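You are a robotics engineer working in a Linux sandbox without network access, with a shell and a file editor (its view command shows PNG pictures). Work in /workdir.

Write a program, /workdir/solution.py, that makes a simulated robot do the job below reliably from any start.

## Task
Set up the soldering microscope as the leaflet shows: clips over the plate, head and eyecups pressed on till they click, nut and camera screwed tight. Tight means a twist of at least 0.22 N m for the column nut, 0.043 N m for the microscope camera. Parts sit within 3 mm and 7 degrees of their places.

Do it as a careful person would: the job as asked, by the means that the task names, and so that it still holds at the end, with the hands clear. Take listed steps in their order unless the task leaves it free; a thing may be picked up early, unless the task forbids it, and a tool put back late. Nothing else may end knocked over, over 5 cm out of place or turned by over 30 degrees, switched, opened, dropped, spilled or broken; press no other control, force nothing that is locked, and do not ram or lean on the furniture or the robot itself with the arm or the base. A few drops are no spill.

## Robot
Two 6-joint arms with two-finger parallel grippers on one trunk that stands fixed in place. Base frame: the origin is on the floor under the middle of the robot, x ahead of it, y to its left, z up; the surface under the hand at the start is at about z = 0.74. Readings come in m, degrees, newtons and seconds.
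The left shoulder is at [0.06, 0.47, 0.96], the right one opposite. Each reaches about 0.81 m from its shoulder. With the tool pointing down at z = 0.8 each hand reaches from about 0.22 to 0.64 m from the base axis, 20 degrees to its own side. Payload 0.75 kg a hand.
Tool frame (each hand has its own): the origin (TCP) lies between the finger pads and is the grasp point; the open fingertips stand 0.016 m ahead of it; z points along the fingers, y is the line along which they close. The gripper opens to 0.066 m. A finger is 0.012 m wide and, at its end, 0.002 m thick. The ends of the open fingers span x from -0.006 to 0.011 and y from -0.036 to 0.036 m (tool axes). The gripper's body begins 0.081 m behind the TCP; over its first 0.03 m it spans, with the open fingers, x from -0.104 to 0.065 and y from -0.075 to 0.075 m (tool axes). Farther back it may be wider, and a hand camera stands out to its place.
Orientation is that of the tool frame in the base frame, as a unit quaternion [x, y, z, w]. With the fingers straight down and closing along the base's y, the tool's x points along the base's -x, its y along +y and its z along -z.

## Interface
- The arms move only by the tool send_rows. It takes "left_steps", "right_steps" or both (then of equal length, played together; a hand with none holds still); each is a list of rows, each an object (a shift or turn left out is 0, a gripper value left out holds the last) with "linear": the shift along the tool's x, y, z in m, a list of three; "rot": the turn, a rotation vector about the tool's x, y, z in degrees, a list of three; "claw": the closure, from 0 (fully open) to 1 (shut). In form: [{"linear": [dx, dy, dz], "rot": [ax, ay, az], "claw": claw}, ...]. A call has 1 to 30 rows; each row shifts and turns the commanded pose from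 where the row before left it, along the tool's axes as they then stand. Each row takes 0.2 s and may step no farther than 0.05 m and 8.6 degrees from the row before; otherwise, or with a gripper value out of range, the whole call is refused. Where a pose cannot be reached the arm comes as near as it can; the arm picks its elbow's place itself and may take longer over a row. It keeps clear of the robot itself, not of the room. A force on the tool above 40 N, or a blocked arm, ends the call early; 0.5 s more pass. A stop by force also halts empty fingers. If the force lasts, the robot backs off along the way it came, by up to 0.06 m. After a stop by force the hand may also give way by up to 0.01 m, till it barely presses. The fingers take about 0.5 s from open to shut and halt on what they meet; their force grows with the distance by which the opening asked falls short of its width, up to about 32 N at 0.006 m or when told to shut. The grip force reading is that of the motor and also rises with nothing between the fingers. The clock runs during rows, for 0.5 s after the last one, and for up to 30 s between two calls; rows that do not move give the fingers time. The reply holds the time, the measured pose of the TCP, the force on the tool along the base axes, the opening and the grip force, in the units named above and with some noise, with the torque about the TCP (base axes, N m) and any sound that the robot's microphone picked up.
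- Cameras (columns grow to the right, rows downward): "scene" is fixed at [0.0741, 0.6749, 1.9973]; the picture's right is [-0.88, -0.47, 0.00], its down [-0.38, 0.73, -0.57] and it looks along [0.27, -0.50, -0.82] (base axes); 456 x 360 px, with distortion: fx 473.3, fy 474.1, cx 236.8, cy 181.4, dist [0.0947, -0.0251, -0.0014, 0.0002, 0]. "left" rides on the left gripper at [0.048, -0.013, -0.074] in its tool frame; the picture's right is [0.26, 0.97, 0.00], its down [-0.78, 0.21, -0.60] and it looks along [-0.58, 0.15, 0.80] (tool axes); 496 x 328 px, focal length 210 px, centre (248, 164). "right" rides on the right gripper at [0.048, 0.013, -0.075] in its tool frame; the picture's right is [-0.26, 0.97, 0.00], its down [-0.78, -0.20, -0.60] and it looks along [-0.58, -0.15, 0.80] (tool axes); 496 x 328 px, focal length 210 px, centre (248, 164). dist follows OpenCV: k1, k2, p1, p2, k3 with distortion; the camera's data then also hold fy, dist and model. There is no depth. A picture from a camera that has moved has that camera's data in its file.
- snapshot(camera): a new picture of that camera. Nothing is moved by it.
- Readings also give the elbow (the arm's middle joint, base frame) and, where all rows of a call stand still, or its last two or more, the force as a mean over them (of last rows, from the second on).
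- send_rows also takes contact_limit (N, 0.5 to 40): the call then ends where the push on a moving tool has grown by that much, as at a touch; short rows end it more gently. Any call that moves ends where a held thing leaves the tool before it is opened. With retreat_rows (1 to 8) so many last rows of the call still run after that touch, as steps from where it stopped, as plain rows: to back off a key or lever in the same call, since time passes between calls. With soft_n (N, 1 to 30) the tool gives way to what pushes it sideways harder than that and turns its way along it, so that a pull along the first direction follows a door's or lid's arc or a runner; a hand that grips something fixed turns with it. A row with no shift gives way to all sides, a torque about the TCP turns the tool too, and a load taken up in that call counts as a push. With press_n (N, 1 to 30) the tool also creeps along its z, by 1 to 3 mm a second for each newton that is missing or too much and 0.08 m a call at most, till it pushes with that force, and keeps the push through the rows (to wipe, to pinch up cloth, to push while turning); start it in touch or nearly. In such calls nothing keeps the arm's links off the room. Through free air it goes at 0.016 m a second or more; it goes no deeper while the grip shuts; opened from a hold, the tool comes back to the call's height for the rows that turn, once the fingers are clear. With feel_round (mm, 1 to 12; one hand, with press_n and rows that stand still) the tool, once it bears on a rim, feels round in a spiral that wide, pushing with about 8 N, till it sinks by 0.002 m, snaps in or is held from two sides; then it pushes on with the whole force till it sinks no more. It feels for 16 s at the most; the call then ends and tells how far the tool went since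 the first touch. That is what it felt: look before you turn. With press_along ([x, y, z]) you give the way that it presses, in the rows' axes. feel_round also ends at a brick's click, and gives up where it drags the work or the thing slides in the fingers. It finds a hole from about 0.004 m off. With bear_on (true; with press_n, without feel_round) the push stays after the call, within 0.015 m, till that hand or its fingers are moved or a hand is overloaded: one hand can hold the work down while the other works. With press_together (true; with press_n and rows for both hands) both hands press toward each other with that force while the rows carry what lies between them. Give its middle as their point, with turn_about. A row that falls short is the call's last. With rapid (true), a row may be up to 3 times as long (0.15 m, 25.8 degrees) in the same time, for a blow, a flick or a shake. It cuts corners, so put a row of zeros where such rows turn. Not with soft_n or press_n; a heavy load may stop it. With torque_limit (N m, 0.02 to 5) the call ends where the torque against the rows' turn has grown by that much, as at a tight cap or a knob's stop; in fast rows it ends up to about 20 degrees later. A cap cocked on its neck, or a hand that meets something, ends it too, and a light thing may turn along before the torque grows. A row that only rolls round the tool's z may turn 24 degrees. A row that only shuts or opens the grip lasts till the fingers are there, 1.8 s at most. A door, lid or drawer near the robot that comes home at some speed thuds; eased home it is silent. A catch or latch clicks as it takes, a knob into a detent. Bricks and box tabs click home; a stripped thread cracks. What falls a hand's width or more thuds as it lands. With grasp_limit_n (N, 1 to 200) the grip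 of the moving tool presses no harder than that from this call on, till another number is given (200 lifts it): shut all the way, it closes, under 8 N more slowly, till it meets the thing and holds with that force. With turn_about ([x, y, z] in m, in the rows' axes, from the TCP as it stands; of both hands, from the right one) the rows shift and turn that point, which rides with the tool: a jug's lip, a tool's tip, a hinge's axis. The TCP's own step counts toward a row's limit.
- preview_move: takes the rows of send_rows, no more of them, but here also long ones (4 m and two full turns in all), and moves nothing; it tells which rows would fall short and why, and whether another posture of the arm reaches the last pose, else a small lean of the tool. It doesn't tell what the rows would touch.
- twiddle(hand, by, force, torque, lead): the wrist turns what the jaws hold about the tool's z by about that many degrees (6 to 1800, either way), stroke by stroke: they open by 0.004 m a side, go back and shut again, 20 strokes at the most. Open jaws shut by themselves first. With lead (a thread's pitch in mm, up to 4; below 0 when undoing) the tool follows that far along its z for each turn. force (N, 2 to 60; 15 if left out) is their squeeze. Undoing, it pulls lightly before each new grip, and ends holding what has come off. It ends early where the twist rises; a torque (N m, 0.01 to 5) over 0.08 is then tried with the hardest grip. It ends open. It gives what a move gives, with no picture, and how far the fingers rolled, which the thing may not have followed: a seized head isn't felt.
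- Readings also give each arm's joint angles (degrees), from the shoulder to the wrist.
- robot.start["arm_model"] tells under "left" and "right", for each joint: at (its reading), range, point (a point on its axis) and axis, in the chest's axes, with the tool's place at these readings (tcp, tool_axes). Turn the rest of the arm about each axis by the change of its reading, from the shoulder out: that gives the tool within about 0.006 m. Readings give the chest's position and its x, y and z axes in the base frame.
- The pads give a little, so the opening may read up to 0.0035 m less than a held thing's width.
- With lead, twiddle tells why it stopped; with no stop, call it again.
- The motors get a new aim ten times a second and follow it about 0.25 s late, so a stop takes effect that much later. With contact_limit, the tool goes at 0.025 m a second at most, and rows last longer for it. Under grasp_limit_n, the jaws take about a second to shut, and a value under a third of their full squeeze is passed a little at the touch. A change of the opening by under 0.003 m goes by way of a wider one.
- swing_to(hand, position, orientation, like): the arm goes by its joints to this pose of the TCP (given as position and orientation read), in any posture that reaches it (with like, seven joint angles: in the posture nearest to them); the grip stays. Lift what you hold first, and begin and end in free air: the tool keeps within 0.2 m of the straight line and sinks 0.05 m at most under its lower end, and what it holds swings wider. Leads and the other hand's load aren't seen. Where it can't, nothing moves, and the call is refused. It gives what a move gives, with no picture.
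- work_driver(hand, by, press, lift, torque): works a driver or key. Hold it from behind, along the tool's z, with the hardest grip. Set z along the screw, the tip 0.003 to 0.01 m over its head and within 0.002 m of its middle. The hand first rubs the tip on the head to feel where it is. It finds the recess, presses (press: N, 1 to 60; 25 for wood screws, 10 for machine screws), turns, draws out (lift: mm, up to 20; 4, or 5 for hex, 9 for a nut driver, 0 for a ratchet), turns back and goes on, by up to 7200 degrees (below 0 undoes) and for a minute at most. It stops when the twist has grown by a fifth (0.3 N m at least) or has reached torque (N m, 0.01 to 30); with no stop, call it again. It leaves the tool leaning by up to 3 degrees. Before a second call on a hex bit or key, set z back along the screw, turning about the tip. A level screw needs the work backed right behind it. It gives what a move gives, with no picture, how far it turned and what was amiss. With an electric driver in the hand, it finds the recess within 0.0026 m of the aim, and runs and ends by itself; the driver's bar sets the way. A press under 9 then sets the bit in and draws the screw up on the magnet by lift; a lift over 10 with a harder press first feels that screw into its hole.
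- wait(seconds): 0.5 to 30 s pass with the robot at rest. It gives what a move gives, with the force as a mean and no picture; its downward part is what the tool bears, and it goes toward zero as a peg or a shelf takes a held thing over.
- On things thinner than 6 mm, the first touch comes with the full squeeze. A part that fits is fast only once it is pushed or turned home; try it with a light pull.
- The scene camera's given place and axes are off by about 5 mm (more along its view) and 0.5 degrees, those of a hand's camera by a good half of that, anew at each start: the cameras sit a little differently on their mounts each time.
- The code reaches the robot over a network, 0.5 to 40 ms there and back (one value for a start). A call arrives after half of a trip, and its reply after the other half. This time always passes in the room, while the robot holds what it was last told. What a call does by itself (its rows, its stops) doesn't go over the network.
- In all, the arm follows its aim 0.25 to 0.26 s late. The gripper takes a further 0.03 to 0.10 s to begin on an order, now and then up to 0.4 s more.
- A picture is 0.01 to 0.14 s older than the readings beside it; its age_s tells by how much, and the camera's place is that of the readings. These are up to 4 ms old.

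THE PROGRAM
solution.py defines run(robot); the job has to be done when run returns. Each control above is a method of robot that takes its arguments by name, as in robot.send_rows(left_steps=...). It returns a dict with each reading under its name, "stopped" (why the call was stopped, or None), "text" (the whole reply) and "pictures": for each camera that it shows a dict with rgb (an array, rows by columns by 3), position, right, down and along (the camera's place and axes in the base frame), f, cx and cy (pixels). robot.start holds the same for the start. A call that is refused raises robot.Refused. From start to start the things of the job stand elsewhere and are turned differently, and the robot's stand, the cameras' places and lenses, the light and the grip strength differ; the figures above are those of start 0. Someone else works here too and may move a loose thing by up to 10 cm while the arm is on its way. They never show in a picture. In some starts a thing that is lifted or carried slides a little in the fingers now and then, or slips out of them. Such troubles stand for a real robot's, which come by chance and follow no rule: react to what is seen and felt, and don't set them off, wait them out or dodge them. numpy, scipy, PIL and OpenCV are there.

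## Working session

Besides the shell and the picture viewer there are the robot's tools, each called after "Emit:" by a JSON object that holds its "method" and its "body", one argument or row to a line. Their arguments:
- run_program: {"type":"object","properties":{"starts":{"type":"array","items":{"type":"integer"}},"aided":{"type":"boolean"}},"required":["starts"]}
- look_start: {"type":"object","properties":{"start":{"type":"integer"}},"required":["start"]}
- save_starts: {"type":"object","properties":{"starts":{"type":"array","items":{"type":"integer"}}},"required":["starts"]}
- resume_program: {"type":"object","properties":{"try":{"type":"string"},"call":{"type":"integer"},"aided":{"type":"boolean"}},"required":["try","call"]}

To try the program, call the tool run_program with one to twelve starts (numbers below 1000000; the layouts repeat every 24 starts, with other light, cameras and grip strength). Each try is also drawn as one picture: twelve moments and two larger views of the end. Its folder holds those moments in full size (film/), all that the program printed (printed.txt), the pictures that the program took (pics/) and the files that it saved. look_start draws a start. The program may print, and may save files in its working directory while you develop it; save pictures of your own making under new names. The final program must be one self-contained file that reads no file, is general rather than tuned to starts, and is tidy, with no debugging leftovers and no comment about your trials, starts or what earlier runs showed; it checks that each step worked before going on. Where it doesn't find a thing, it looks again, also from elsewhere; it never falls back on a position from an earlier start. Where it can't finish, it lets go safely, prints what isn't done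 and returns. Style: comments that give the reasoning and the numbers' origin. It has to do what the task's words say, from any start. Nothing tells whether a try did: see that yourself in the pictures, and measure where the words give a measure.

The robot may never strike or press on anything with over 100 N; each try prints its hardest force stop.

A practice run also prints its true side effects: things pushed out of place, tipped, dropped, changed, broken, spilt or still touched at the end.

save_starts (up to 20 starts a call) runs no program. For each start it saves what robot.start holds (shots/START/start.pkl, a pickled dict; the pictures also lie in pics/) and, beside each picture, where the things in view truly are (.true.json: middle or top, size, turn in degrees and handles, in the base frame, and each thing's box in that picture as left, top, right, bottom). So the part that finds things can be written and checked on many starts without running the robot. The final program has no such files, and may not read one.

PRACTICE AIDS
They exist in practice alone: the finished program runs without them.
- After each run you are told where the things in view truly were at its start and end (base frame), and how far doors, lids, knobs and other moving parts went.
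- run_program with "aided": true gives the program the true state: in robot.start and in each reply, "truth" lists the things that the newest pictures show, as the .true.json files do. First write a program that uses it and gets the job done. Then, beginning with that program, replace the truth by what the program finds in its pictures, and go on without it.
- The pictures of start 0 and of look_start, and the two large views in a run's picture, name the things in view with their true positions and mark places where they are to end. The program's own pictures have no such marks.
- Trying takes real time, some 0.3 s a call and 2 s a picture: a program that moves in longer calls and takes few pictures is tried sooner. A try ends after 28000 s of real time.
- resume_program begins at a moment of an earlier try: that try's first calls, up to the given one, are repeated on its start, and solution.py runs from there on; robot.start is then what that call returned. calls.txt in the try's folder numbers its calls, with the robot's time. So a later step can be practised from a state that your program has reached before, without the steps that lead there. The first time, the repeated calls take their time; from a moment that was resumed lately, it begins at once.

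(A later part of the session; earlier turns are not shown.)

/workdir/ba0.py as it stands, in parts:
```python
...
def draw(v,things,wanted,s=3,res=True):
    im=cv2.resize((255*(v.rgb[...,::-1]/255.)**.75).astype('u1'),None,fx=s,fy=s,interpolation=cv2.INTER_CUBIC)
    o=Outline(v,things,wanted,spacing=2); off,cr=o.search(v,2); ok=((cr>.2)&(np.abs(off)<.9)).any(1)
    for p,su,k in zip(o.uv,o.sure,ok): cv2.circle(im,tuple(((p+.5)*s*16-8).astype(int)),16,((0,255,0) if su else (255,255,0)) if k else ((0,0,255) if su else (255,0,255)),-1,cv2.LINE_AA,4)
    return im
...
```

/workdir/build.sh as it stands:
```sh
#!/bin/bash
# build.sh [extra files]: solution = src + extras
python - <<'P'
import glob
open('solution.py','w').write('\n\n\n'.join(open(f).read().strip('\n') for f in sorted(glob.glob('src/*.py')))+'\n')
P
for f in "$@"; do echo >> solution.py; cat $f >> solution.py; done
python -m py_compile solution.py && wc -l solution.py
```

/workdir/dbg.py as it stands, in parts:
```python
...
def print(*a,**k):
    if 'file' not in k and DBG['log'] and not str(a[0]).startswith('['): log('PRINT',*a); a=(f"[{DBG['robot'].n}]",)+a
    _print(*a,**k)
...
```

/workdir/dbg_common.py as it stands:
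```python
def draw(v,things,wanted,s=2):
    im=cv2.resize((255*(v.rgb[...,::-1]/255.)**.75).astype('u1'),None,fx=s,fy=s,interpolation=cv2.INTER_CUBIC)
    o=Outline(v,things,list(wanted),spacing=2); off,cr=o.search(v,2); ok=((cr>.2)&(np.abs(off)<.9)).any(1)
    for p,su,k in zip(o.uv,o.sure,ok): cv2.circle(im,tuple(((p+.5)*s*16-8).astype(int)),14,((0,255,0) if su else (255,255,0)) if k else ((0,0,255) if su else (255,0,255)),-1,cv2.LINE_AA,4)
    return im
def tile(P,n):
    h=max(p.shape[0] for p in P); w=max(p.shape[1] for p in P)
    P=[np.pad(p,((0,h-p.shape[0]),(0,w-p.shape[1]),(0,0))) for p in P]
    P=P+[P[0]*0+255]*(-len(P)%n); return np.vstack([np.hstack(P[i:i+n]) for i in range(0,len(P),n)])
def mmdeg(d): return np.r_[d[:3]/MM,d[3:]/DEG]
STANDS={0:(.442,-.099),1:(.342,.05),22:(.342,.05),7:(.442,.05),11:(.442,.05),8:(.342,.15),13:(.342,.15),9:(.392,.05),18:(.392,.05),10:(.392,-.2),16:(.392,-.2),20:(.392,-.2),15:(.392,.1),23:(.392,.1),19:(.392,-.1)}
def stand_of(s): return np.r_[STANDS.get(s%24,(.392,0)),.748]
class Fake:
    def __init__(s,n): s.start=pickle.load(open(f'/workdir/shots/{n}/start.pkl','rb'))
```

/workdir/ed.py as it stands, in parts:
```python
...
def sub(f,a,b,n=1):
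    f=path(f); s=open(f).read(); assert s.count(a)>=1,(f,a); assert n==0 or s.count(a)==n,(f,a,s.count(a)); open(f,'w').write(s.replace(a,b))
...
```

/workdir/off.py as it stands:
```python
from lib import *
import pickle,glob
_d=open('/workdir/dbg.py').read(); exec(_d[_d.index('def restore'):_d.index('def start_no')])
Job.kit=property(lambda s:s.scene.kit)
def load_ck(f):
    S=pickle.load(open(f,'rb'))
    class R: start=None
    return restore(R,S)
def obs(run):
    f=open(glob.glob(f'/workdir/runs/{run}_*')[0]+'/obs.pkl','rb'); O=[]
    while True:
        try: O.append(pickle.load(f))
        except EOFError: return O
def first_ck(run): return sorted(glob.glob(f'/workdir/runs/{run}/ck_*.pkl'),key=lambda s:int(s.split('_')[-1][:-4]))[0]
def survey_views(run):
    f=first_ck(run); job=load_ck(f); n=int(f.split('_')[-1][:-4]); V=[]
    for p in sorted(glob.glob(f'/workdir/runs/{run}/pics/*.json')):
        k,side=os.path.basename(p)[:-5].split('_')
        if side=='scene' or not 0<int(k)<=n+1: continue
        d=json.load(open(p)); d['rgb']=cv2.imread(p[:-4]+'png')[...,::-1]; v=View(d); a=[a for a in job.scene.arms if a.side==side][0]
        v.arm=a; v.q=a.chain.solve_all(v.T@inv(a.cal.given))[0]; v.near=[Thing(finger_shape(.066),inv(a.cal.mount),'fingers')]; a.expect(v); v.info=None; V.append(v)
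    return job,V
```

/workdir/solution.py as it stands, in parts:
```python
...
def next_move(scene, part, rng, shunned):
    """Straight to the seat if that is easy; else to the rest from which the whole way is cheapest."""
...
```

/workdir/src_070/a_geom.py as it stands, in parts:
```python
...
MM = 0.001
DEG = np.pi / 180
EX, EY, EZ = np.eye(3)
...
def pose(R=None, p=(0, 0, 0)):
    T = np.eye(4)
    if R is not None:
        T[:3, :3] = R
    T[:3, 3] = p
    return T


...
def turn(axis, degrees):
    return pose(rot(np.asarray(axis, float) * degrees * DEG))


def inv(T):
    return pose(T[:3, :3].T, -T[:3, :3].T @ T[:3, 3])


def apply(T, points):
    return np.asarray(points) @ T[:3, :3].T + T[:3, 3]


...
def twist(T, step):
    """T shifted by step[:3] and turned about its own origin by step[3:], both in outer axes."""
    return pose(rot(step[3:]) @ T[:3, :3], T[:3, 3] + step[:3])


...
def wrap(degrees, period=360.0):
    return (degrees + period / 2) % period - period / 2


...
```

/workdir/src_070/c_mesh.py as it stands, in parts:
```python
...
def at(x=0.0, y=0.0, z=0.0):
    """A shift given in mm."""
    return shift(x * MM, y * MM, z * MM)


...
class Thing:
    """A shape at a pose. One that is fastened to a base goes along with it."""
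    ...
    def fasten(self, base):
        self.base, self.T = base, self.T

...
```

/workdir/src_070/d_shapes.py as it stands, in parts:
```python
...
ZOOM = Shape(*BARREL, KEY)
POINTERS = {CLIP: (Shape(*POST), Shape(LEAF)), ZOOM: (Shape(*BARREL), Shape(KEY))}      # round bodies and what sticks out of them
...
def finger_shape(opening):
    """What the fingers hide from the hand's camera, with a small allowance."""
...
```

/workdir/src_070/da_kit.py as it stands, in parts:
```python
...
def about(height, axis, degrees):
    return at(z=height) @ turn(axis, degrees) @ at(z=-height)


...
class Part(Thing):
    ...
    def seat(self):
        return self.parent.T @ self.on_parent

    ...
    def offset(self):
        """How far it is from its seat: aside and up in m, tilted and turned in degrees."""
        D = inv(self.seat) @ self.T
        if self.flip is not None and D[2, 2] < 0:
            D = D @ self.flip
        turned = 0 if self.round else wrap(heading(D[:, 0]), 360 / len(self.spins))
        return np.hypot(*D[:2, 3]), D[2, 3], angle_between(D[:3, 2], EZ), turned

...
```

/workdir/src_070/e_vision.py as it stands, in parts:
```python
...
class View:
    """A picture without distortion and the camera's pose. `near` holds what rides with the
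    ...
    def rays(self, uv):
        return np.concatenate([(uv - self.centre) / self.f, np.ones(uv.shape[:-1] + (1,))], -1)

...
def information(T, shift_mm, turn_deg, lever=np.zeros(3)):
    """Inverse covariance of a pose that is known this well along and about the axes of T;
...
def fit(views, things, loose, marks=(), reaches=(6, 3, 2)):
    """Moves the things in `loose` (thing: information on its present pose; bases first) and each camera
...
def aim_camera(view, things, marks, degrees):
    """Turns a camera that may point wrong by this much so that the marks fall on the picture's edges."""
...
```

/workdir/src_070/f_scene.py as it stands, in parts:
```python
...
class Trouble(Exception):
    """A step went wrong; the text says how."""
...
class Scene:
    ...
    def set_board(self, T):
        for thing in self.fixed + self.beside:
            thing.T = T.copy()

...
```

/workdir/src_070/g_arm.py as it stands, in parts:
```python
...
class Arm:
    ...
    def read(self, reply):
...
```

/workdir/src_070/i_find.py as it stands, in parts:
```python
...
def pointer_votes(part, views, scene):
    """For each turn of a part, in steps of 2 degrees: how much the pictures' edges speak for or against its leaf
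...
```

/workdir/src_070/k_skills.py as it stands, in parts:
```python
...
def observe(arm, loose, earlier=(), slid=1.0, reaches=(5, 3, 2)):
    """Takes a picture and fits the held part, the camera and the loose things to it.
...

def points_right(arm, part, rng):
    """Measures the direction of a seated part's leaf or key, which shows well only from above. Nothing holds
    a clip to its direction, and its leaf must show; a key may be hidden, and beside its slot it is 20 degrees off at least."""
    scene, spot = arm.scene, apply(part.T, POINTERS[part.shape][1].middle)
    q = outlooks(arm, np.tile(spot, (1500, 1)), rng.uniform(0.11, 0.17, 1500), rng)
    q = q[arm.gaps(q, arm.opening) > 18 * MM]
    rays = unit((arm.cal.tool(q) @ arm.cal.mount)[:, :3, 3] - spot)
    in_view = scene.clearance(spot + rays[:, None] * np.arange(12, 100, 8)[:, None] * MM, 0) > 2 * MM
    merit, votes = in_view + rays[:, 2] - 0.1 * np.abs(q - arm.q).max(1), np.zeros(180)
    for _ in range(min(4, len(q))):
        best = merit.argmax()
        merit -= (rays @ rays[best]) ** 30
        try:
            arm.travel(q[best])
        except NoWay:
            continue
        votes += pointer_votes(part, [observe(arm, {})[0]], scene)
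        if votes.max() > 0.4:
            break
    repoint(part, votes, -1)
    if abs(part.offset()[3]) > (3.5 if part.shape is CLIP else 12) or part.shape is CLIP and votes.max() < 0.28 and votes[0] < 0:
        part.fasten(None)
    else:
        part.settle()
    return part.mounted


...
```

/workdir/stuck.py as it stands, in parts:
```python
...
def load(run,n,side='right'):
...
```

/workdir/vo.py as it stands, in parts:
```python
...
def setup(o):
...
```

```bash
cd /workdir && ls -la runs/*/obs.pkl | awk '{print $5,$9}' | tail -60 | tr '\n' ';'; grep -l "obs(" t*.py | tail -3; cat vo.py | head -40; grep -n "^def orient" -A22 src/h_survey.py; sed -n 1,60p src/f_scene.py; cat runs/070_start177/pics/708_right.json; cat lib.py
```

```text
23236295 runs/058_start57/obs.pkl;86024299 runs/059_start50/obs.pkl;103822526 runs/059_start52/obs.pkl;85527816 runs/059_start55/obs.pkl;91957784 runs/059_start56/obs.pkl;97395240 runs/059_start58/obs.pkl;98879294 runs/059_start59/obs.pkl;114699292 runs/059_start60/obs.pkl;118654896 runs/059_start61/obs.pkl;101845659 runs/059_start62/obs.pkl;100857283 runs/059_start63/obs.pkl;90968070 runs/059_start64/obs.pkl;98384364 runs/059_start65/obs.pkl;88496806 runs/062_start84/obs.pkl;95912046 runs/062_start85/obs.pkl;98385327 runs/062_start86/obs.pkl;98879734 runs/062_start87/obs.pkl;85529890 runs/062_start88/obs.pkl;96407709 runs/062_start89/obs.pkl;90474160 runs/062_start90/obs.pkl;89979436 runs/062_start91/obs.pkl;85529893 runs/062_start92/obs.pkl;96900910 runs/062_start93/obs.pkl;97395397 runs/062_start94/obs.pkl;70698590 runs/062_start95/obs.pkl;10877485 runs/063_start95/obs.pkl;89485178 runs/064_start100/obs.pkl;103330308 runs/064_start101/obs.pkl;97395058 runs/064_start102/obs.pkl;87013239 runs/064_start103/obs.pkl;99372990 runs/064_start104/obs.pkl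;95908915 runs/064_start105/obs.pkl;47956904 runs/064_start106/obs.pkl;71193586 runs/064_start107/obs.pkl;107283565 runs/064_start96/obs.pkl;84541344 runs/064_start97/obs.pkl;85035993 runs/064_start98/obs.pkl;88002045 runs/064_start99/obs.pkl;97890812 runs/065_start106/obs.pkl;92452073 runs/065_start107/obs.pkl;89979139 runs/065_start108/obs.pkl;92451496 runs/065_start109/obs.pkl;100361771 runs/065_start110/obs.pkl;111227973 runs/065_start111/obs.pkl;93440241 runs/065_start112/obs.pkl;96901006 runs/065_start113/obs.pkl;95912343 runs/065_start115/obs.pkl;91957053 runs/065_start116/obs.pkl;94922812 runs/065_start118/obs.pkl;95417839 runs/065_start119/obs.pkl;7909849 runs/068_start103/obs.pkl;43506859 runs/068_start144/obs.pkl;8898703 runs/068_start145/obs.pkl;7909853 runs/068_start150/obs.pkl;9393029 runs/068_start151/obs.pkl;7909852 runs/068_start155/obs.pkl;56855013 runs/069_start103/obs.pkl;48450757 runs/069_start150/obs.pkl;34112672 runs/069_start151/obs.pkl;38062282 runs/069_start155/obs.pkl;t72.py
t73.py
t75.py
# vo.py RUN call call ... : raw picture and overlay of logged observations
from off import *
import sys
exec(open('dbg_common.py').read())
run=sys.argv[1]; ns=[int(a) for a in sys.argv[2:]]
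f=open(f'/workdir/runs/{run}/obs.pkl','rb'); O=[]
while True:
    try: O.append(pickle.load(f))
    except EOFError: break
cks=sorted(glob.glob(f'runs/{run}/ck_*.pkl'),key=lambda s:int(s.split('_')[-1][:-4]))
job=load_ck(cks[0]); sc=job.scene; K=job.kit
def setup(o):
    for p in K: p.fasten(None)
    sc.stand.T=o['stand']; sc.parts=[]
    for p,(T,ins,m) in zip(K,o['parts']):
        p.T=T
        if m: p.fasten(p.parent)
        if ins: sc.parts.append(p)
    v=View.__new__(View); v.rgb,v.f,v.centre,v.T,v.info,v.prior=[o[k] for k in('rgb','f','centre','T','info','prior')]; v.size=np.array(v.rgb.shape[1::-1])
    v.near=[Thing(finger_shape(o['opening']),inv(o['mount']),'fingers')]
    held=None if o['held'] is None else K[o['held']]
    if held: v.near.append(Thing(held.shape,inv(o['mount'])@o['hold']))
    return v,held
if __name__=='__main__':
    P=[]
    for o in O:
        if o['n'] in ns:
            v,held=setup(o)
            raw=cv2.resize((255*(v.rgb[...,::-1]/255.)**.6).astype('u1'),None,fx=3,fy=3,interpolation=cv2.INTER_CUBIC)
            im=draw(v,[t for t in sc.things if t is not held],[K[k] for k in o['loose']]+v.near[1:]+sc.marks+[p for p in sc.parts if p.mounted],3)
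            P+=[raw[:750,350:1150],im[:750,350:1150]]
    cv2.imwrite('v/a.jpg',cv2.resize(tile(P,2 if len(P)<5 else 4),None,fx=1 if len(P)<5 else .6,fy=1 if len(P)<5 else .6,interpolation=cv2.INTER_AREA))
111:def orient(view, scene):
112-    """Fits a hand camera's pose to the board and the stand, and teaches its arm. Returns whether that worked."""
113-    view.arm.expect(view)
114-    doubt = 2.5 * np.degrees(np.sqrt(np.diag(np.linalg.inv(view.info))[3:].max()))
115-    if doubt > 1.5:
116-        aim_camera(view, scene.things, scene.marks, min(np.ceil(doubt) + 1, 8))
117-    view.info = np.linalg.inv(np.linalg.inv(view.info) + 25 * UNMODELLED)
118-    found = fit([view], scene.things, {}, scene.marks, (8, 5, 3, 2) if doubt > 1.5 else (5, 3, 2))
119-    share, count = np.array(list(found.values())).T
120-    good = count.sum() > 60 and share @ count > 0.45 * count.sum()
121-    if good:
122-        view.arm.cal.learn([view])
123-    return good
124-
125-
126-def tour(scene, planned):
127-    """Takes a picture from each planned posture."""
128-    views = []
129-    for arm in sorted(scene.arms, key=lambda arm: arm.parked):
130-        for k, posture in enumerate(in_turn([q for owner, q in planned if owner is arm], arm.q)):
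131-            try:
132-                scene.use(arm).travel(posture, anchored=k == 0)
133-            except NoWay:


# ---------------------------------------------------------------- what stands where

TABLE_Z, BOARD_THICKNESS = 0.74, 8 * MM


class Trouble(Exception):
    """A step went wrong; the text says how."""


class NoWay(Trouble):
    """An arm cannot get somewhere; nothing has moved."""


class Scene:
    """Everything known on the table, and how near the arms come to it."""

    def __init__(self, chest):
        self.chest, self.trunk = chest, Thing(TRUNK, pose(None, chest), "trunk")
        self.table, self.board, self.holders, self.stand = self.fixed = [
            Thing(shape, np.eye(4), name)
            for shape, name in ((TABLE, "table"), (BOARD, "board"), (HOLDERS, "holders"), (STAND, "stand"))]
        self.marks = self.fixed[1:]
        self.leaflet = Thing(LEAFLET, np.eye(4), "leaflet")
        self.beside = [Thing(shape, np.eye(4)) for shape in BESIDE]
        self.kit, self.parts, self.arms = kit(self.stand), [], []       # `parts` holds those of the kit whose place is known
        self.unexplained, self.looked_into = [], []                     # spots where a picture showed something unknown

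    def set_board(self, T):
        for thing in self.fixed + self.beside:
            thing.T = T.copy()

    @property
    def things(self):
        return self.fixed + [self.trunk, self.leaflet] + self.parts

    def use(self, arm):
        """One arm works at a time; the other waits beyond its reach."""
        for other in self.arms:
            if other is not arm:
                other.park()
        return arm

    def ground(self, points):
        """The height of the table, the board or the stand's foot under each point."""
        x, y, _ = np.abs(apply(inv(self.board.T), points)).T
        return TABLE_Z + np.select([(x < 0.11) & (y < 0.08), (x < 0.145) & (y < 0.38)], [28 * MM, BOARD_THICKNESS], 0)

    def clearance(self, points, radii, skip=(), leeway=0.0, horizon=30 * MM):
        """For sets of balls (sets, balls, 3): each set's least distance from all things but those skipped; none counts
        as more than `horizon`. A ball is granted its `leeway`, and three times as much over the ground, but none at the board's edge."""
        flat = points.reshape(-1, 3)
        radii, leeway = (np.broadcast_to(values, points.shape[:2]).ravel() for values in (radii, leeway))
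        gap, lowest, raised = np.full(len(flat), horizon), flat[:, 2] - radii - horizon, flat + np.outer(3 * leeway, EZ)
        if self.table not in skip:              # other furniture adjoins the table at the same height
            gap = np.minimum(gap, raised[:, 2] - radii - TABLE_Z)
        for thing in self.things[1:] + self.beside:
            if thing in skip:
                continue
{"position": [0.3628, -0.0113, 1.0251], "right": [0.0165, 0.9092, 0.4159], "down": [0.8296, -0.2447, 0.502], "along": [0.5582, 0.3368, -0.7584], "f": 210.4, "cx": 248.0, "cy": 164.0, "age_s": 0.016}import glob,pickle,sys,json,os
for f in sorted(glob.glob('/workdir/src/*.py')): exec(compile(open(f).read(),f,'exec'))
np.set_printoptions(precision=2,suppress=True,linewidth=200)
exec(open('/workdir/dbg_common.py').read())
```

```bash
cd /workdir && cat > t99.py <<'E'
import sys,time
mode=sys.argv[1]; runs=sys.argv[2:]
sys.argv=['x','064_start105']
src=open('vo.py').read(); src=src[:src.index("if __name__")]
src=src.replace("while True:\n    try: O.append(pickle.load(f))\n    except EOFError: break\n","")
exec(src)
Z=K[8]; KEYP=POINTERS[ZOOM][1].middle
def rd(run):
    f=open(f'runs/{run}/obs.pkl','rb'); out=[]
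    while True:
        try: o=pickle.load(f)
        except EOFError: return out
        if o['parts'][8][2] and o['held'] is None and not o['loose']: out.append(o)
        elif out: return out
def measure(V):
    for v in V: v.info=None
    R=[]
    cock=at(-28,0,34)@turn(EY,-5)@at(28,0,-34)
    for T in (np.eye(4),turn(EZ,10)@cock,turn(EZ,-10)@cock):
        Z.T=Z.seat@T
        s=fit(V,sc.things,{Z:information(Z.T,2,4,Z.T[:3,:3]@Z.shape.middle)},(),(7,4,2,2))[Z]
        R.append(f"{s[0]:.2f}/{s[1]} key {(apply(Z.T,KEYP)-apply(Z.seat,KEYP))[2]/MM:5.1f} {np.round(np.array(Z.offset())*[1e3,1e3,1,1],1)}")
    Z.T=Z.seat; vt=pointer_votes(Z,V,sc)
    return ' | '.join(R)+f' votes {vt.max():.2f} {wrap(2*vt.argmax(),360)}'
if mode=='neg':
    for r in runs:
        O=rd(r)
        if not O: continue
        V=[setup(o)[0] for o in O]; sc.board.T=sc.table.T=sc.holders.T=O[0]['board']
        print(r,len(V),measure(V),flush=True)
else:
    o=rd('064_start105')[0]; v0=setup(o)[0]
    sc.parts=[p for p in sc.parts if p.mounted]
    T=pose(None,[.394,.0516,sc.stand.T[2,3]])@turn(EZ,-.5); print(sc.stand.T[:3,3]); sc.set_board(T); V=[]; P=[]
    for n in (705,708,711,714,718):
        d=json.load(open(f'runs/070_start177/pics/{n}_right.json')); d['rgb']=cv2.imread(f'runs/070_start177/pics/{n}_right.png')[...,::-1]; v=View(d)
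        a=sc.arms[1]; v.near=[Thing(finger_shape(.066),inv(a.cal.mount),'fingers')]
        marks=[sc.stand]+[p for p in sc.parts if p is not Z]; T0=v.T.copy(); best=[]
        rng=np.random.default_rng(0)
        for k in range(8):
            v.T=twist(T0,np.r_[rng.normal(size=3)*4*MM*(k>0),0,0,0]); v.prior=T0; v.info=information(T0,10,4)
            aim_camera(v,sc.things,marks,7)
            fo=fit([v],sc.things,{},marks,(12,8,5,3,2,2)); s,c=np.array(list(fo.values())).T; best.append((s@c/c.sum(),v.T))
        s,v.T=max(best,key=lambda b:b[0]); print(n,round(s,2),measure([v]),flush=True); V.append(v)
        P.append(draw(v,sc.things,marks+[Z],2)[:400,200:800])
    print(measure(V[1:])); cv2.imwrite('v/a.jpg',tile(P+[P[0]*0],3))
E
export OMP_NUM_THREADS=1 OPENBLAS_NUM_THREADS=1; (timeout 100 python t99.py pos > o1.txt 2>&1 &) ; timeout 100 python t99.py neg $(cd runs; ls -d 064_* 065_* 062_*) > o2.txt 2>&1; cat o1.txt o2.txt
```

```text
[0.39 0.06 0.75]
705 0.63 0.78/481 key   6.0 [2.3 2.9 6.3 0.9] | 0.78/481 key   5.9 [2.3 3.  6.4 9.8] | 0.79/476 key   6.3 [ 2.3  3.   6.4 -9.5] votes 0.00 0.0
708 0.61 0.33/379 key   3.8 [ 6.2  4.7  5.8 -5.4] | 0.42/311 key   7.3 [3.2 5.5 4.5 3.7] | 0.79/275 key   6.4 [  1.7   3.1   6.3 -15.4] votes 0.00 40.0
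711 0.56 0.36/494 key   3.8 [5.9 5.6 4.2 1.3] | 0.78/374 key   6.3 [1.5 3.6 6.  7.1] | 0.85/375 key   6.8 [  1.6   3.7   6.  -15.2] votes 0.06 -160.0
714 0.63 0.31/241 key   0.4 [ 7.2  1.5  5.6 -1.7] | 0.72/183 key   6.5 [0.8 4.  5.1 6.3] | 0.90/179 key   6.7 [  1.1   3.8   5.4 -15.2] votes 0.16 2.0
718 0.63 0.26/314 key   0.5 [ 6.1  1.6  4.5 -6.3] | 0.36/298 key   6.1 [10.9  3.6 11.1 -4.5] | 0.92/229 key   6.5 [  1.7   3.2   6.1 -16.1] votes 0.31 -2.0
0.24/1392 key   1.5 [ 8.2  3.8  5.1 -5.3] | 0.79/1052 key   6.2 [1.4 3.3 5.9 2.8] | 0.89/1049 key   6.4 [  1.5   3.3   6.  -15.5] votes 0.06 -160.0
062_start84 3 0.77/1308 key   0.0 [0.1 0.1 0.1 0. ] | 0.73/1304 key   0.1 [ 0.1  0.1  0.1 13.2] | 0.77/1304 key   0.0 [ 0.1  0.1  0.  -0.1] votes 0.55 0.0
062_start85 2 0.70/697 key  -0.1 [ 0.4 -0.2  0.3  1. ] | 0.39/609 key   2.3 [ 1.4  1.3  2.  10.1] | 0.51/576 key   1.5 [  2.1   0.3   2.1 -10.5] votes 0.48 0.0
062_start86 3 0.74/1393 key   0.2 [ 0.3  0.4  0.3 -0.9] | 0.70/1400 key   0.2 [0.2 0.4 0.3 8.5] | 0.74/1395 key   0.2 [ 0.2  0.4  0.3 -1.1] votes 0.48 0.0
062_start87 3 0.83/1213 key   0.2 [ 0.4  0.1  0.2 -0.6] | 0.79/1221 key   0.3 [ 0.5  0.2  0.2 11.2] | 0.83/1213 key   0.3 [ 0.5  0.2  0.2 -0.8] votes 0.75 0.0
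062_start88 2 0.76/892 key   0.3 [0.4 0.2 0.2 0.5] | 0.69/893 key   0.1 [ 0.2  0.1  0.1 13. ] | 0.67/882 key   0.3 [  0.5   0.1   0.3 -10.5] votes 0.41 0.0
062_start89 4 0.81/1706 key   0.0 [0.1 0.1 0.1 0.6] | 0.80/1701 key   0.1 [0.  0.1 0.  0.6] | 0.76/1717 key   0.1 [ 0.1  0.1  0.1 -9.8] votes 0.35 2.0
062_start90 2 0.78/932 key   0.4 [0.6 0.6 0.3 0.1] | 0.74/937 key   0.4 [0.6 0.6 0.3 6.9] | 0.78/933 key   0.4 [ 0.5  0.6  0.3 -0.2] votes 0.48 0.0
062_start91 1 0.72/579 key  -0.4 [ 0.7 -0.4  0.5  0. ] | 0.62/578 key  -0.1 [ 1.7  0.4  1.2 11.9] | 0.68/578 key  -0.4 [  0.7  -0.3   0.5 -11.8] votes 0.41 0.0
062_start92 4 0.69/1656 key   0.1 [ 0.3  0.1  0.1 -0.2] | 0.66/1655 key   0.1 [ 0.2  0.1  0.1 11.2] | 0.70/1657 key   0.1 [ 0.3  0.1  0.1 -0.4] votes 0.34 0.0
062_start93 2 0.74/1040 key  -0.1 [ 0.1 -0.1  0.2  0. ] | 0.69/1037 key  -0.1 [ 0.1 -0.1  0.1 11.7] | 0.74/1037 key  -0.1 [ 0.1 -0.   0.1 -0.1] votes 0.59 0.0
062_start94 4 0.79/1584 key   0.1 [ 0.6  0.2  0.2 -0.1] | 0.74/1599 key   0.1 [0.6 0.2 0.2 8.5] | 0.79/1591 key   0.1 [ 0.6  0.2  0.2 -0.1] votes 0.48 0.0
062_start95 2 0.85/762 key   0.1 [0.7 0.1 0.2 1.1] | 0.80/772 key   0.1 [ 0.7  0.1  0.2 11.8] | 0.85/763 key   0.1 [0.6 0.1 0.2 0.8] votes 0.57 0.0
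064_start100 2 0.77/584 key   0.4 [ 0.4  0.6  0.4 -0.1] | 0.69/593 key   0.5 [ 0.4  0.6  0.5 12.1] | 0.77/590 key   0.4 [ 0.4  0.6  0.4 -0.2] votes 0.55 0.0
064_start101 3 0.76/1490 key   0.0 [ 0.4 -0.   0.1 -1. ] | 0.73/1492 key   0.0 [ 0.4 -0.   0.1 10.3] | 0.76/1492 key   0.1 [ 0.4 -0.   0.2 -1.1] votes 0.53 0.0
064_start102 1 0.82/441 key  -0.3 [ 0.3 -0.2  0.1 -0. ] | 0.77/440 key  -0.3 [ 0.5 -0.1  0.3  7. ] | 0.82/441 key  -0.2 [ 0.2 -0.2  0.1 -0.2] votes 0.49 0.0
064_start103 2 0.81/819 key  -0.1 [0.5 0.1 0.3 0.9] | 0.75/824 key  -0.0 [0.5 0.1 0.2 9.7] | 0.81/819 key  -0.0 [0.5 0.1 0.3 0.7] votes 0.48 0.0
064_start104 2 0.83/657 key   0.1 [ 0.1  0.1  0.1 -1.1] | 0.76/672 key   0.0 [ 0.   0.1  0.2 10.6] | 0.83/659 key   0.1 [ 0.2  0.1  0.1 -1.2] votes 0.47 0.0
064_start105 3 0.69/1463 key  -0.0 [ 0.2  0.1  0.3 -0.3] | 0.66/1476 key  -0.1 [0.4 0.1 0.4 9.8] | 0.69/1460 key   0.0 [ 0.2  0.1  0.2 -0.5] votes 0.49 0.0
064_start96 4 0.66/1828 key   0.2 [0.4 0.3 0.1 0.8] | 0.63/1813 key   0.2 [ 0.4  0.3  0.1 11.5] | 0.66/1827 key   0.2 [0.4 0.3 0.1 0.7] votes 0.54 0.0
064_start97 3 0.73/1581 key  -0.1 [0.2 0.  0.2 0.4] | 0.70/1585 key  -0.1 [ 0.3  0.   0.2 12.2] | 0.70/1568 key  -0.1 [  0.2   0.    0.2 -11.6] votes 0.42 0.0
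064_start98 2 0.81/664 key   0.5 [0.7 0.6 0.3 0.2] | 0.77/663 key   0.5 [ 0.7  0.7  0.3 15. ] | 0.81/659 key   0.5 [0.7 0.7 0.3 0. ] votes 0.47 0.0
064_start99 4 0.74/1576 key   0.0 [ 0.3  0.1  0.2 -1.5] | 0.70/1582 key   0.1 [0.3 0.1 0.1 6.7] | 0.73/1583 key   0.0 [ 0.3  0.1  0.1 -1.7] votes 0.34 0.0
065_start106 3 0.77/1374 key   0.3 [0.2 0.2 0.1 1. ] | 0.73/1373 key   0.2 [0.2 0.2 0.1 7.8] | 0.72/1382 key   0.2 [ 0.1  0.2  0.  -9. ] votes 0.71 2.0
065_start107 2 0.84/614 key   0.2 [0.6 0.1 0.3 0.4] | 0.78/616 key   0.3 [ 0.5  0.1  0.3 10.9] | 0.85/622 key   0.2 [0.5 0.1 0.3 0.2] votes 0.45 0.0
065_start108 4 0.75/1355 key   0.0 [ 0.5  0.2  0.3 -1.9] | 0.70/1361 key   0.1 [0.5 0.2 0.2 6. ] | 0.74/1360 key   0.0 [ 0.5  0.2  0.3 -2. ] votes 0.43 -2.0
065_start109 3 0.77/1200 key   0.2 [0.3 0.3 0.1 1.1] | 0.73/1204 key   0.2 [ 0.4  0.3  0.2 12.7] | 0.72/1208 key   0.2 [ 0.4  0.3  0.2 -9.8] votes 0.47 0.0
065_start110 2 0.79/1039 key   0.3 [0.5 0.5 0.2 0. ] | 0.77/1039 key   0.3 [ 0.5  0.5  0.3 11.9] | 0.79/1031 key   0.4 [ 0.4  0.5  0.2 -0.4] votes 0.49 0.0
065_start111 2 0.83/754 key   0.1 [ 0.1  0.   0.2 -2.8] | 0.78/762 key   0.1 [0.2 0.  0.2 9. ] | 0.84/753 key   0.1 [ 0.2  0.1  0.2 -3. ] votes 0.41 -2.0
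065_start112 4 0.75/1757 key   0.1 [ 0.1  0.1  0.1 -1.2] | 0.70/1763 key   0.0 [ 0.2  0.1  0.1 10.4] | 0.75/1754 key   0.1 [ 0.1  0.1  0.1 -1.3] votes 0.38 -2.0
065_start113 3 0.74/1383 key  -0.1 [ 0.4 -0.   0.3 -0.9] | 0.69/1402 key  -0.1 [ 0.4 -0.   0.3 10.9] | 0.75/1385 key  -0.1 [ 0.3 -0.   0.3 -1.1] votes 0.44 -2.0
065_start115 3 0.64/1585 key   0.0 [0.3 0.1 0.1 0.5] | 0.60/1580 key  -0.0 [ 0.4  0.   0.2 11.7] | 0.61/1594 key  -0.0 [  0.4   0.1   0.2 -12.1] votes 0.56 0.0
065_start116 4 0.67/1842 key  -0.2 [ 0.3 -0.2  0.3 -1.4] | 0.62/1827 key  -0.2 [ 0.3 -0.1  0.3  9.3] | 0.67/1843 key  -0.2 [ 0.3 -0.1  0.3 -1.7] votes 0.23 -2.0
065_start118 2 0.80/774 key  -0.0 [0.5 0.1 0.3 0.7] | 0.76/778 key  -0.0 [ 0.5  0.2  0.3 12.8] | 0.80/773 key   0.0 [0.4 0.1 0.3 0.5] votes 0.55 0.0
065_start119 1 0.80/378 key  -0.4 [ 0.3 -0.4  0.1 -0.4] | 0.73/382 key  -0.3 [ 0.3 -0.2  0.3 10.5] | 0.80/382 key  -0.3 [ 0.3 -0.2  0.1 -0.6] votes 0.40 0.0
```

```bash
cd /workdir && cat > e.py <<'E'
from ed import *
sub('k_sk','''def points_right(arm, part, rng):''','''def is_perched(part, views, scene):
    """Whether the zoom body's key rests on a post of its slot, 5.6 mm up and some 13 degrees aside. The body then
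    leans by 6 degrees on its far edge, and its middle is so little raised that it passes for seated. If so, that pose is kept."""
    before, key, results = part.T, POINTERS[ZOOM][1].middle, []
    leaning, marks = at(-28) @ about(34, EY, -6) @ at(28), scene.marks + [other for other in scene.parts if other.mounted]
    for part.T in (part.seat, part.seat @ turn(EZ, 13) @ leaning, part.seat @ turn(EZ, -13) @ leaning):
        doubt = information(part.T, 2, 4, part.T[:3, :3] @ part.shape.middle)
        results.append((fit(list(map(copy.copy, views)), scene.things, {part: doubt}, marks, (7, 4, 2, 2))[part][0], part.T))
    share, seen = max(results, key=lambda result: result[0])
    perched = share > 0.5 and (apply(seen, key) - apply(part.seat, key))[2] > 3 * MM
    part.T = seen if perched else before
    return perched


def points_right(arm, part, rng):''')
sub('k_sk','''    merit, votes = in_view + rays[:, 2] - 0.1 * np.abs(q - arm.q).max(1), np.zeros(180)''',
 '''    merit, votes, views = in_view + rays[:, 2] - 0.1 * np.abs(q - arm.q).max(1), np.zeros(180), []''')
sub('k_sk','''        votes += pointer_votes(part, [observe(arm, {})[0]], scene)
        if votes.max() > 0.4:
            break
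''','''        views.append(observe(arm, {})[0])
        votes += pointer_votes(part, views[-1:], scene)
        if votes.max() > 0.4:
            break
    if part.shape is ZOOM and is_perched(part, views, scene):
        part.fasten(None)
        raise Trouble(f"the key of the {part.name} rests on the rim of its slot")
''')
E
python e.py; sed -n 1,40p src/a_geom.py | grep -n "import"; grep -n "^class Thing" -A32 src/*.py; grep -n "^def lying_at" -A14 src/j_plan.py; grep -n "^def next_move" -A32 src/j_plan.py
```

```text
15:import functools
16:import itertools
18:import cv2
19:import numpy as np
20:from scipy.ndimage import map_coordinates
21:from scipy.sparse.csgraph import dijkstra
22:from scipy.spatial.transform import Rotation
src/c_mesh.py:143:class Thing:
src/c_mesh.py-144-    """A shape at a pose. One that is fastened to a base goes along with it."""
src/c_mesh.py-145-
src/c_mesh.py-146-    def __init__(self, shape, T, name=""):
src/c_mesh.py-147-        self.shape, self.name, self.base, self.T = shape, name, None, T
src/c_mesh.py-148-
src/c_mesh.py-149-    @property
src/c_mesh.py-150-    def T(self):
src/c_mesh.py-151-        return self.own if self.base is None else self.base.T @ self.own
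src/c_mesh.py-152-
src/c_mesh.py-153-    @T.setter
src/c_mesh.py-154-    def T(self, T):
src/c_mesh.py-155-        self.own = T if self.base is None else inv(self.base.T) @ T
src/c_mesh.py-156-
src/c_mesh.py-157-    def fasten(self, base):
src/c_mesh.py-158-        self.base, self.T = base, self.T
src/c_mesh.py-159-
src/c_mesh.py-160-    @property
src/c_mesh.py-161-    def middle(self):
src/c_mesh.py-162-        return apply(self.T, self.shape.middle)
src/c_mesh.py-163-
src/c_mesh.py-164-    def bounds(self):
src/c_mesh.py-165-        half = np.abs(self.T[:3, :3]) @ self.shape.half
src/c_mesh.py-166-        return self.middle - half, self.middle + half
49:def lying_at(scene, part):
50-    """Where a loose part is now, with all the ways in which that pose can be read. It must be taken even at the edge of reach."""
51-    variants = part.spins
52-    if part.round:                              # one of its spins has the fingers close exactly level
53-        variants = turns(EZ, heading(part.T[2, :2]) + np.arange(0, 360, 7.5))
54-    if part.flip is not None:
55-        variants = np.concatenate([variants, variants @ part.flip])
56-    return Site(scene, part, part.T, variants=variants, leeway=1.5)
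57-
58-
59-def seat_of(scene, part, T=None):
60-    """A part's own seat, or another of that kind."""
61-    T = part.seat if T is None else T
62-    return Site(scene, part, T, T[:3, 2], part.entry, exact=True)
63-
213:def next_move(scene, part, rng, shunned):
214-    """Straight to the seat if that is easy; else to the rest from which the whole way is cheapest."""
215-    choose_among_twins(scene, part)
216-    here, seat = lying_at(scene, part), seat_of(scene, part)
217-    best = Move(here, seat, scene.arms, shunned)
218-    least, best.final = best.cost, True
219-    if least < 9:
220-        return best
221-    room = making_room(scene, part, rng)
222-    if room is not None:
223-        return room
224-    # A clip swivels in its hole, so it may go in askew and be set right from above.
225-    holes = [seat_of(scene, part, T) for T in part.seat @ turns(EZ, [-90, -60, -30, 30, 60, 90]) if part.shape is CLIP]
226-    for rest in holes + rests(scene, part, rng):
227-        there = Move(here, rest, scene.arms, shunned)
228-        if there.cost + 4 < least:
229-            # A rest with no way on still counts if it stands the part up or brings it nearer.
230-            gain = 5 * (rest.T[2, 2] - part.T[2, 2]) + 10 * np.linalg.norm(part.T[:2, 3] - seat.T[:2, 3]) \
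231-                - 10 * np.linalg.norm(rest.T[:2, 3] - seat.T[:2, 3])
232-            onward = [Move(rest, seat, scene.arms).cost, 60 - 5 * gain]
233-            if min(onward) > 20 and there.cost + 12 < least:
234-                onward += [Move(rest, hole, scene.arms).cost + 6 for hole in holes]
235-            if there.cost + 4 + min(onward) < least:
236-                best, least = there, there.cost + 4 + min(onward)
237-    if least == np.inf:
238-        raise Trouble(f"no hand can take the {part.name} where it lies")
239-    return best
```

```bash
cd /workdir && sed -i 's/^import functools$/import copy\nimport functools/' src/a_geom.py && python - <<'E'
s=open('t99.py').read()
a=s.index('def measure'); b=s.index("if mode==")
s=s[:a]+'''def measure(V):
    Z.T=Z.seat; t=time.process_time(); r=is_perched(Z,V,sc)
    return f"{r} {np.round(np.array(Z.offset())*[1e3,1e3,1,1],1)} {time.process_time()-t:.1f}s"
'''+s[b:]
s=s.replace("print(n,round(s,2),measure([v]),flush=True)","Z.T=Z.seat; v.T=twist(v.T,rng.normal(size=6)*np.repeat([MM,.4*DEG],3)); v.prior=v.T.copy(); v.info=o['info']; fit([v],sc.things,{},sc.marks+sc.parts,(5,3,2)); print(n,round(s,2),measure([v]),flush=True)")
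s+='''    Z.fasten(None); sc.trunk.T=sc.trunk.T
    for k in range(3):
        m=next_move(sc,Z,rng,[] if k==0 else sh); sh=([] if k==0 else sh)+[(m.arm,m.grasp)]; print(m.arm.side,m.final,m.cost,m.grasp.side,m.grasp.lean)
    print(is_perched(Z,[],sc))
'''
open('t100.py','w').write(s)
E
export OMP_NUM_THREADS=1 OPENBLAS_NUM_THREADS=1; (timeout 70 python t100.py pos > o1.txt 2>&1; timeout 40 python t100.py neg $(cd runs; ls -d 062_*) >> o1.txt 2>&1) & timeout 70 python t100.py neg $(cd runs; ls -d 064_* 065_*) > o2.txt 2>&1; wait; cat o1.txt o2.txt; ./build.sh; diff solution.py good_070.py; python -c "import solution"
```

```text
[0.39 0.06 0.75]
705 0.63 True [ 3.   2.4  6.6 12.6] 0.7s
708 0.62 True [  1.7   3.    6.3 -15.1] 0.7s
711 0.57 True [  1.7   3.4   6.1 -15.3] 0.5s
714 0.63 True [  1.2   3.8   5.4 -15.4] 0.6s
718 0.64 True [  1.8   3.2   6.2 -16.2] 0.7s
True [  1.5   3.3   6.1 -15.4] 2.5s
left True 0.011228272629328188 315 0
left True 0.7112246048313531 315 0
left True 0.7127323133902707 300 0
False
062_start84 3 False [ 0. -0.  0. -0.] 2.7s
062_start85 2 False [ 0. -0.  0. -0.] 1.5s
062_start86 3 False [0. 0. 0. 0.] 2.0s
062_start87 3 False [ 0. -0.  0.  0.] 1.8s
062_start88 2 False [ 0.  0.  0. -0.] 1.5s
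062_start89 4 False [ 0. -0.  0. -0.] 2.6s
062_start90 2 False [ 0. -0.  0. -0.] 1.0s
062_start91 1 False [0. 0. 0. 0.] 0.9s
062_start92 4 False [ 0. -0.  0. -0.] 3.1s
062_start93 2 False [ 0.  0.  0. -0.] 1.1s
062_start94 4 False [0. 0. 0. 0.] 2.6s
062_start95 2 False [ 0. -0.  0.  0.] 1.3s
064_start100 2 False [ 0.  0.  0. -0.] 1.4s
064_start101 3 False [0. 0. 0. 0.] 1.8s
064_start102 1 False [0. 0. 0. 0.] 0.7s
064_start103 2 False [ 0. -0.  0. -0.] 1.3s
064_start104 2 False [ 0. -0.  0.  0.] 1.2s
064_start105 3 False [ 0. -0.  0. -0.] 1.9s
064_start96 4 False [ 0. -0.  0. -0.] 2.8s
064_start97 3 False [ 0.  0.  0. -0.] 2.4s
064_start98 2 False [ 0. -0.  0.  0.] 1.4s
064_start99 4 False [ 0. -0.  0.  0.] 2.7s
065_start106 3 False [ 0. -0.  0.  0.] 2.4s
065_start107 2 False [ 0. -0.  0. -0.] 1.4s
065_start108 4 False [0. 0. 0. 0.] 2.5s
065_start109 3 False [ 0.  0.  0. -0.] 2.3s
065_start110 2 False [ 0. -0.  0.  0.] 1.1s
065_start111 2 False [ 0. -0.  0. -0.] 1.2s
065_start112 4 False [ 0. -0.  0. -0.] 3.0s
065_start113 3 False [ 0. -0.  0. -0.] 2.2s
065_start115 3 False [ 0. -0.  0. -0.] 2.2s
065_start116 4 False [ 0. -0.  0.  0.] 3.0s
065_start118 2 False [0. 0. 0. 0.] 1.4s
065_start119 1 False [ 0.  0.  0. -0.] 0.8s
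3009 solution.py
15d14
< import copy
2273,2286d2271
< def is_perched(part, views, scene):
<     """Whether the zoom body's key rests on a post of its slot, 5.6 mm up and some 13 degrees aside. The body then
<     leans by 6 degrees on its far edge, and its middle is so little raised that it passes for seated. If so, that pose is kept."""
<     before, key, results = part.T, POINTERS[ZOOM][1].middle, []
<     leaning, marks = at(-28) @ about(34, EY, -6) @ at(28), scene.marks + [other for other in scene.parts if other.mounted]
<     for part.T in (part.seat, part.seat @ turn(EZ, 13) @ leaning, part.seat @ turn(EZ, -13) @ leaning):
<         doubt = information(part.T, 2, 4, part.T[:3, :3] @ part.shape.middle)
<         results.append((fit(list(map(copy.copy, views)), scene.things, {part: doubt}, marks, (7, 4, 2, 2))[part][0], part.T))
<     share, seen = max(results, key=lambda result: result[0])
<     perched = share > 0.5 and (apply(seen, key) - apply(part.seat, key))[2] > 3 * MM
<     part.T = seen if perched else before
<     return perched
< 
< 
2295c2280
<     merit, votes, views = in_view + rays[:, 2] - 0.1 * np.abs(q - arm.q).max(1), np.zeros(180), []
---
>     merit, votes = in_view + rays[:, 2] - 0.1 * np.abs(q - arm.q).max(1), np.zeros(180)
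2303,2304c2288
<         views.append(observe(arm, {})[0])
<         votes += pointer_votes(part, views[-1:], scene)
---
>         votes += pointer_votes(part, [observe(arm, {})[0]], scene)
2307,2309d2290
<     if part.shape is ZOOM and is_perched(part, views, scene):
<         part.fasten(None)
<         raise Trouble(f"the key of the {part.name} rests on the rim of its slot")
```

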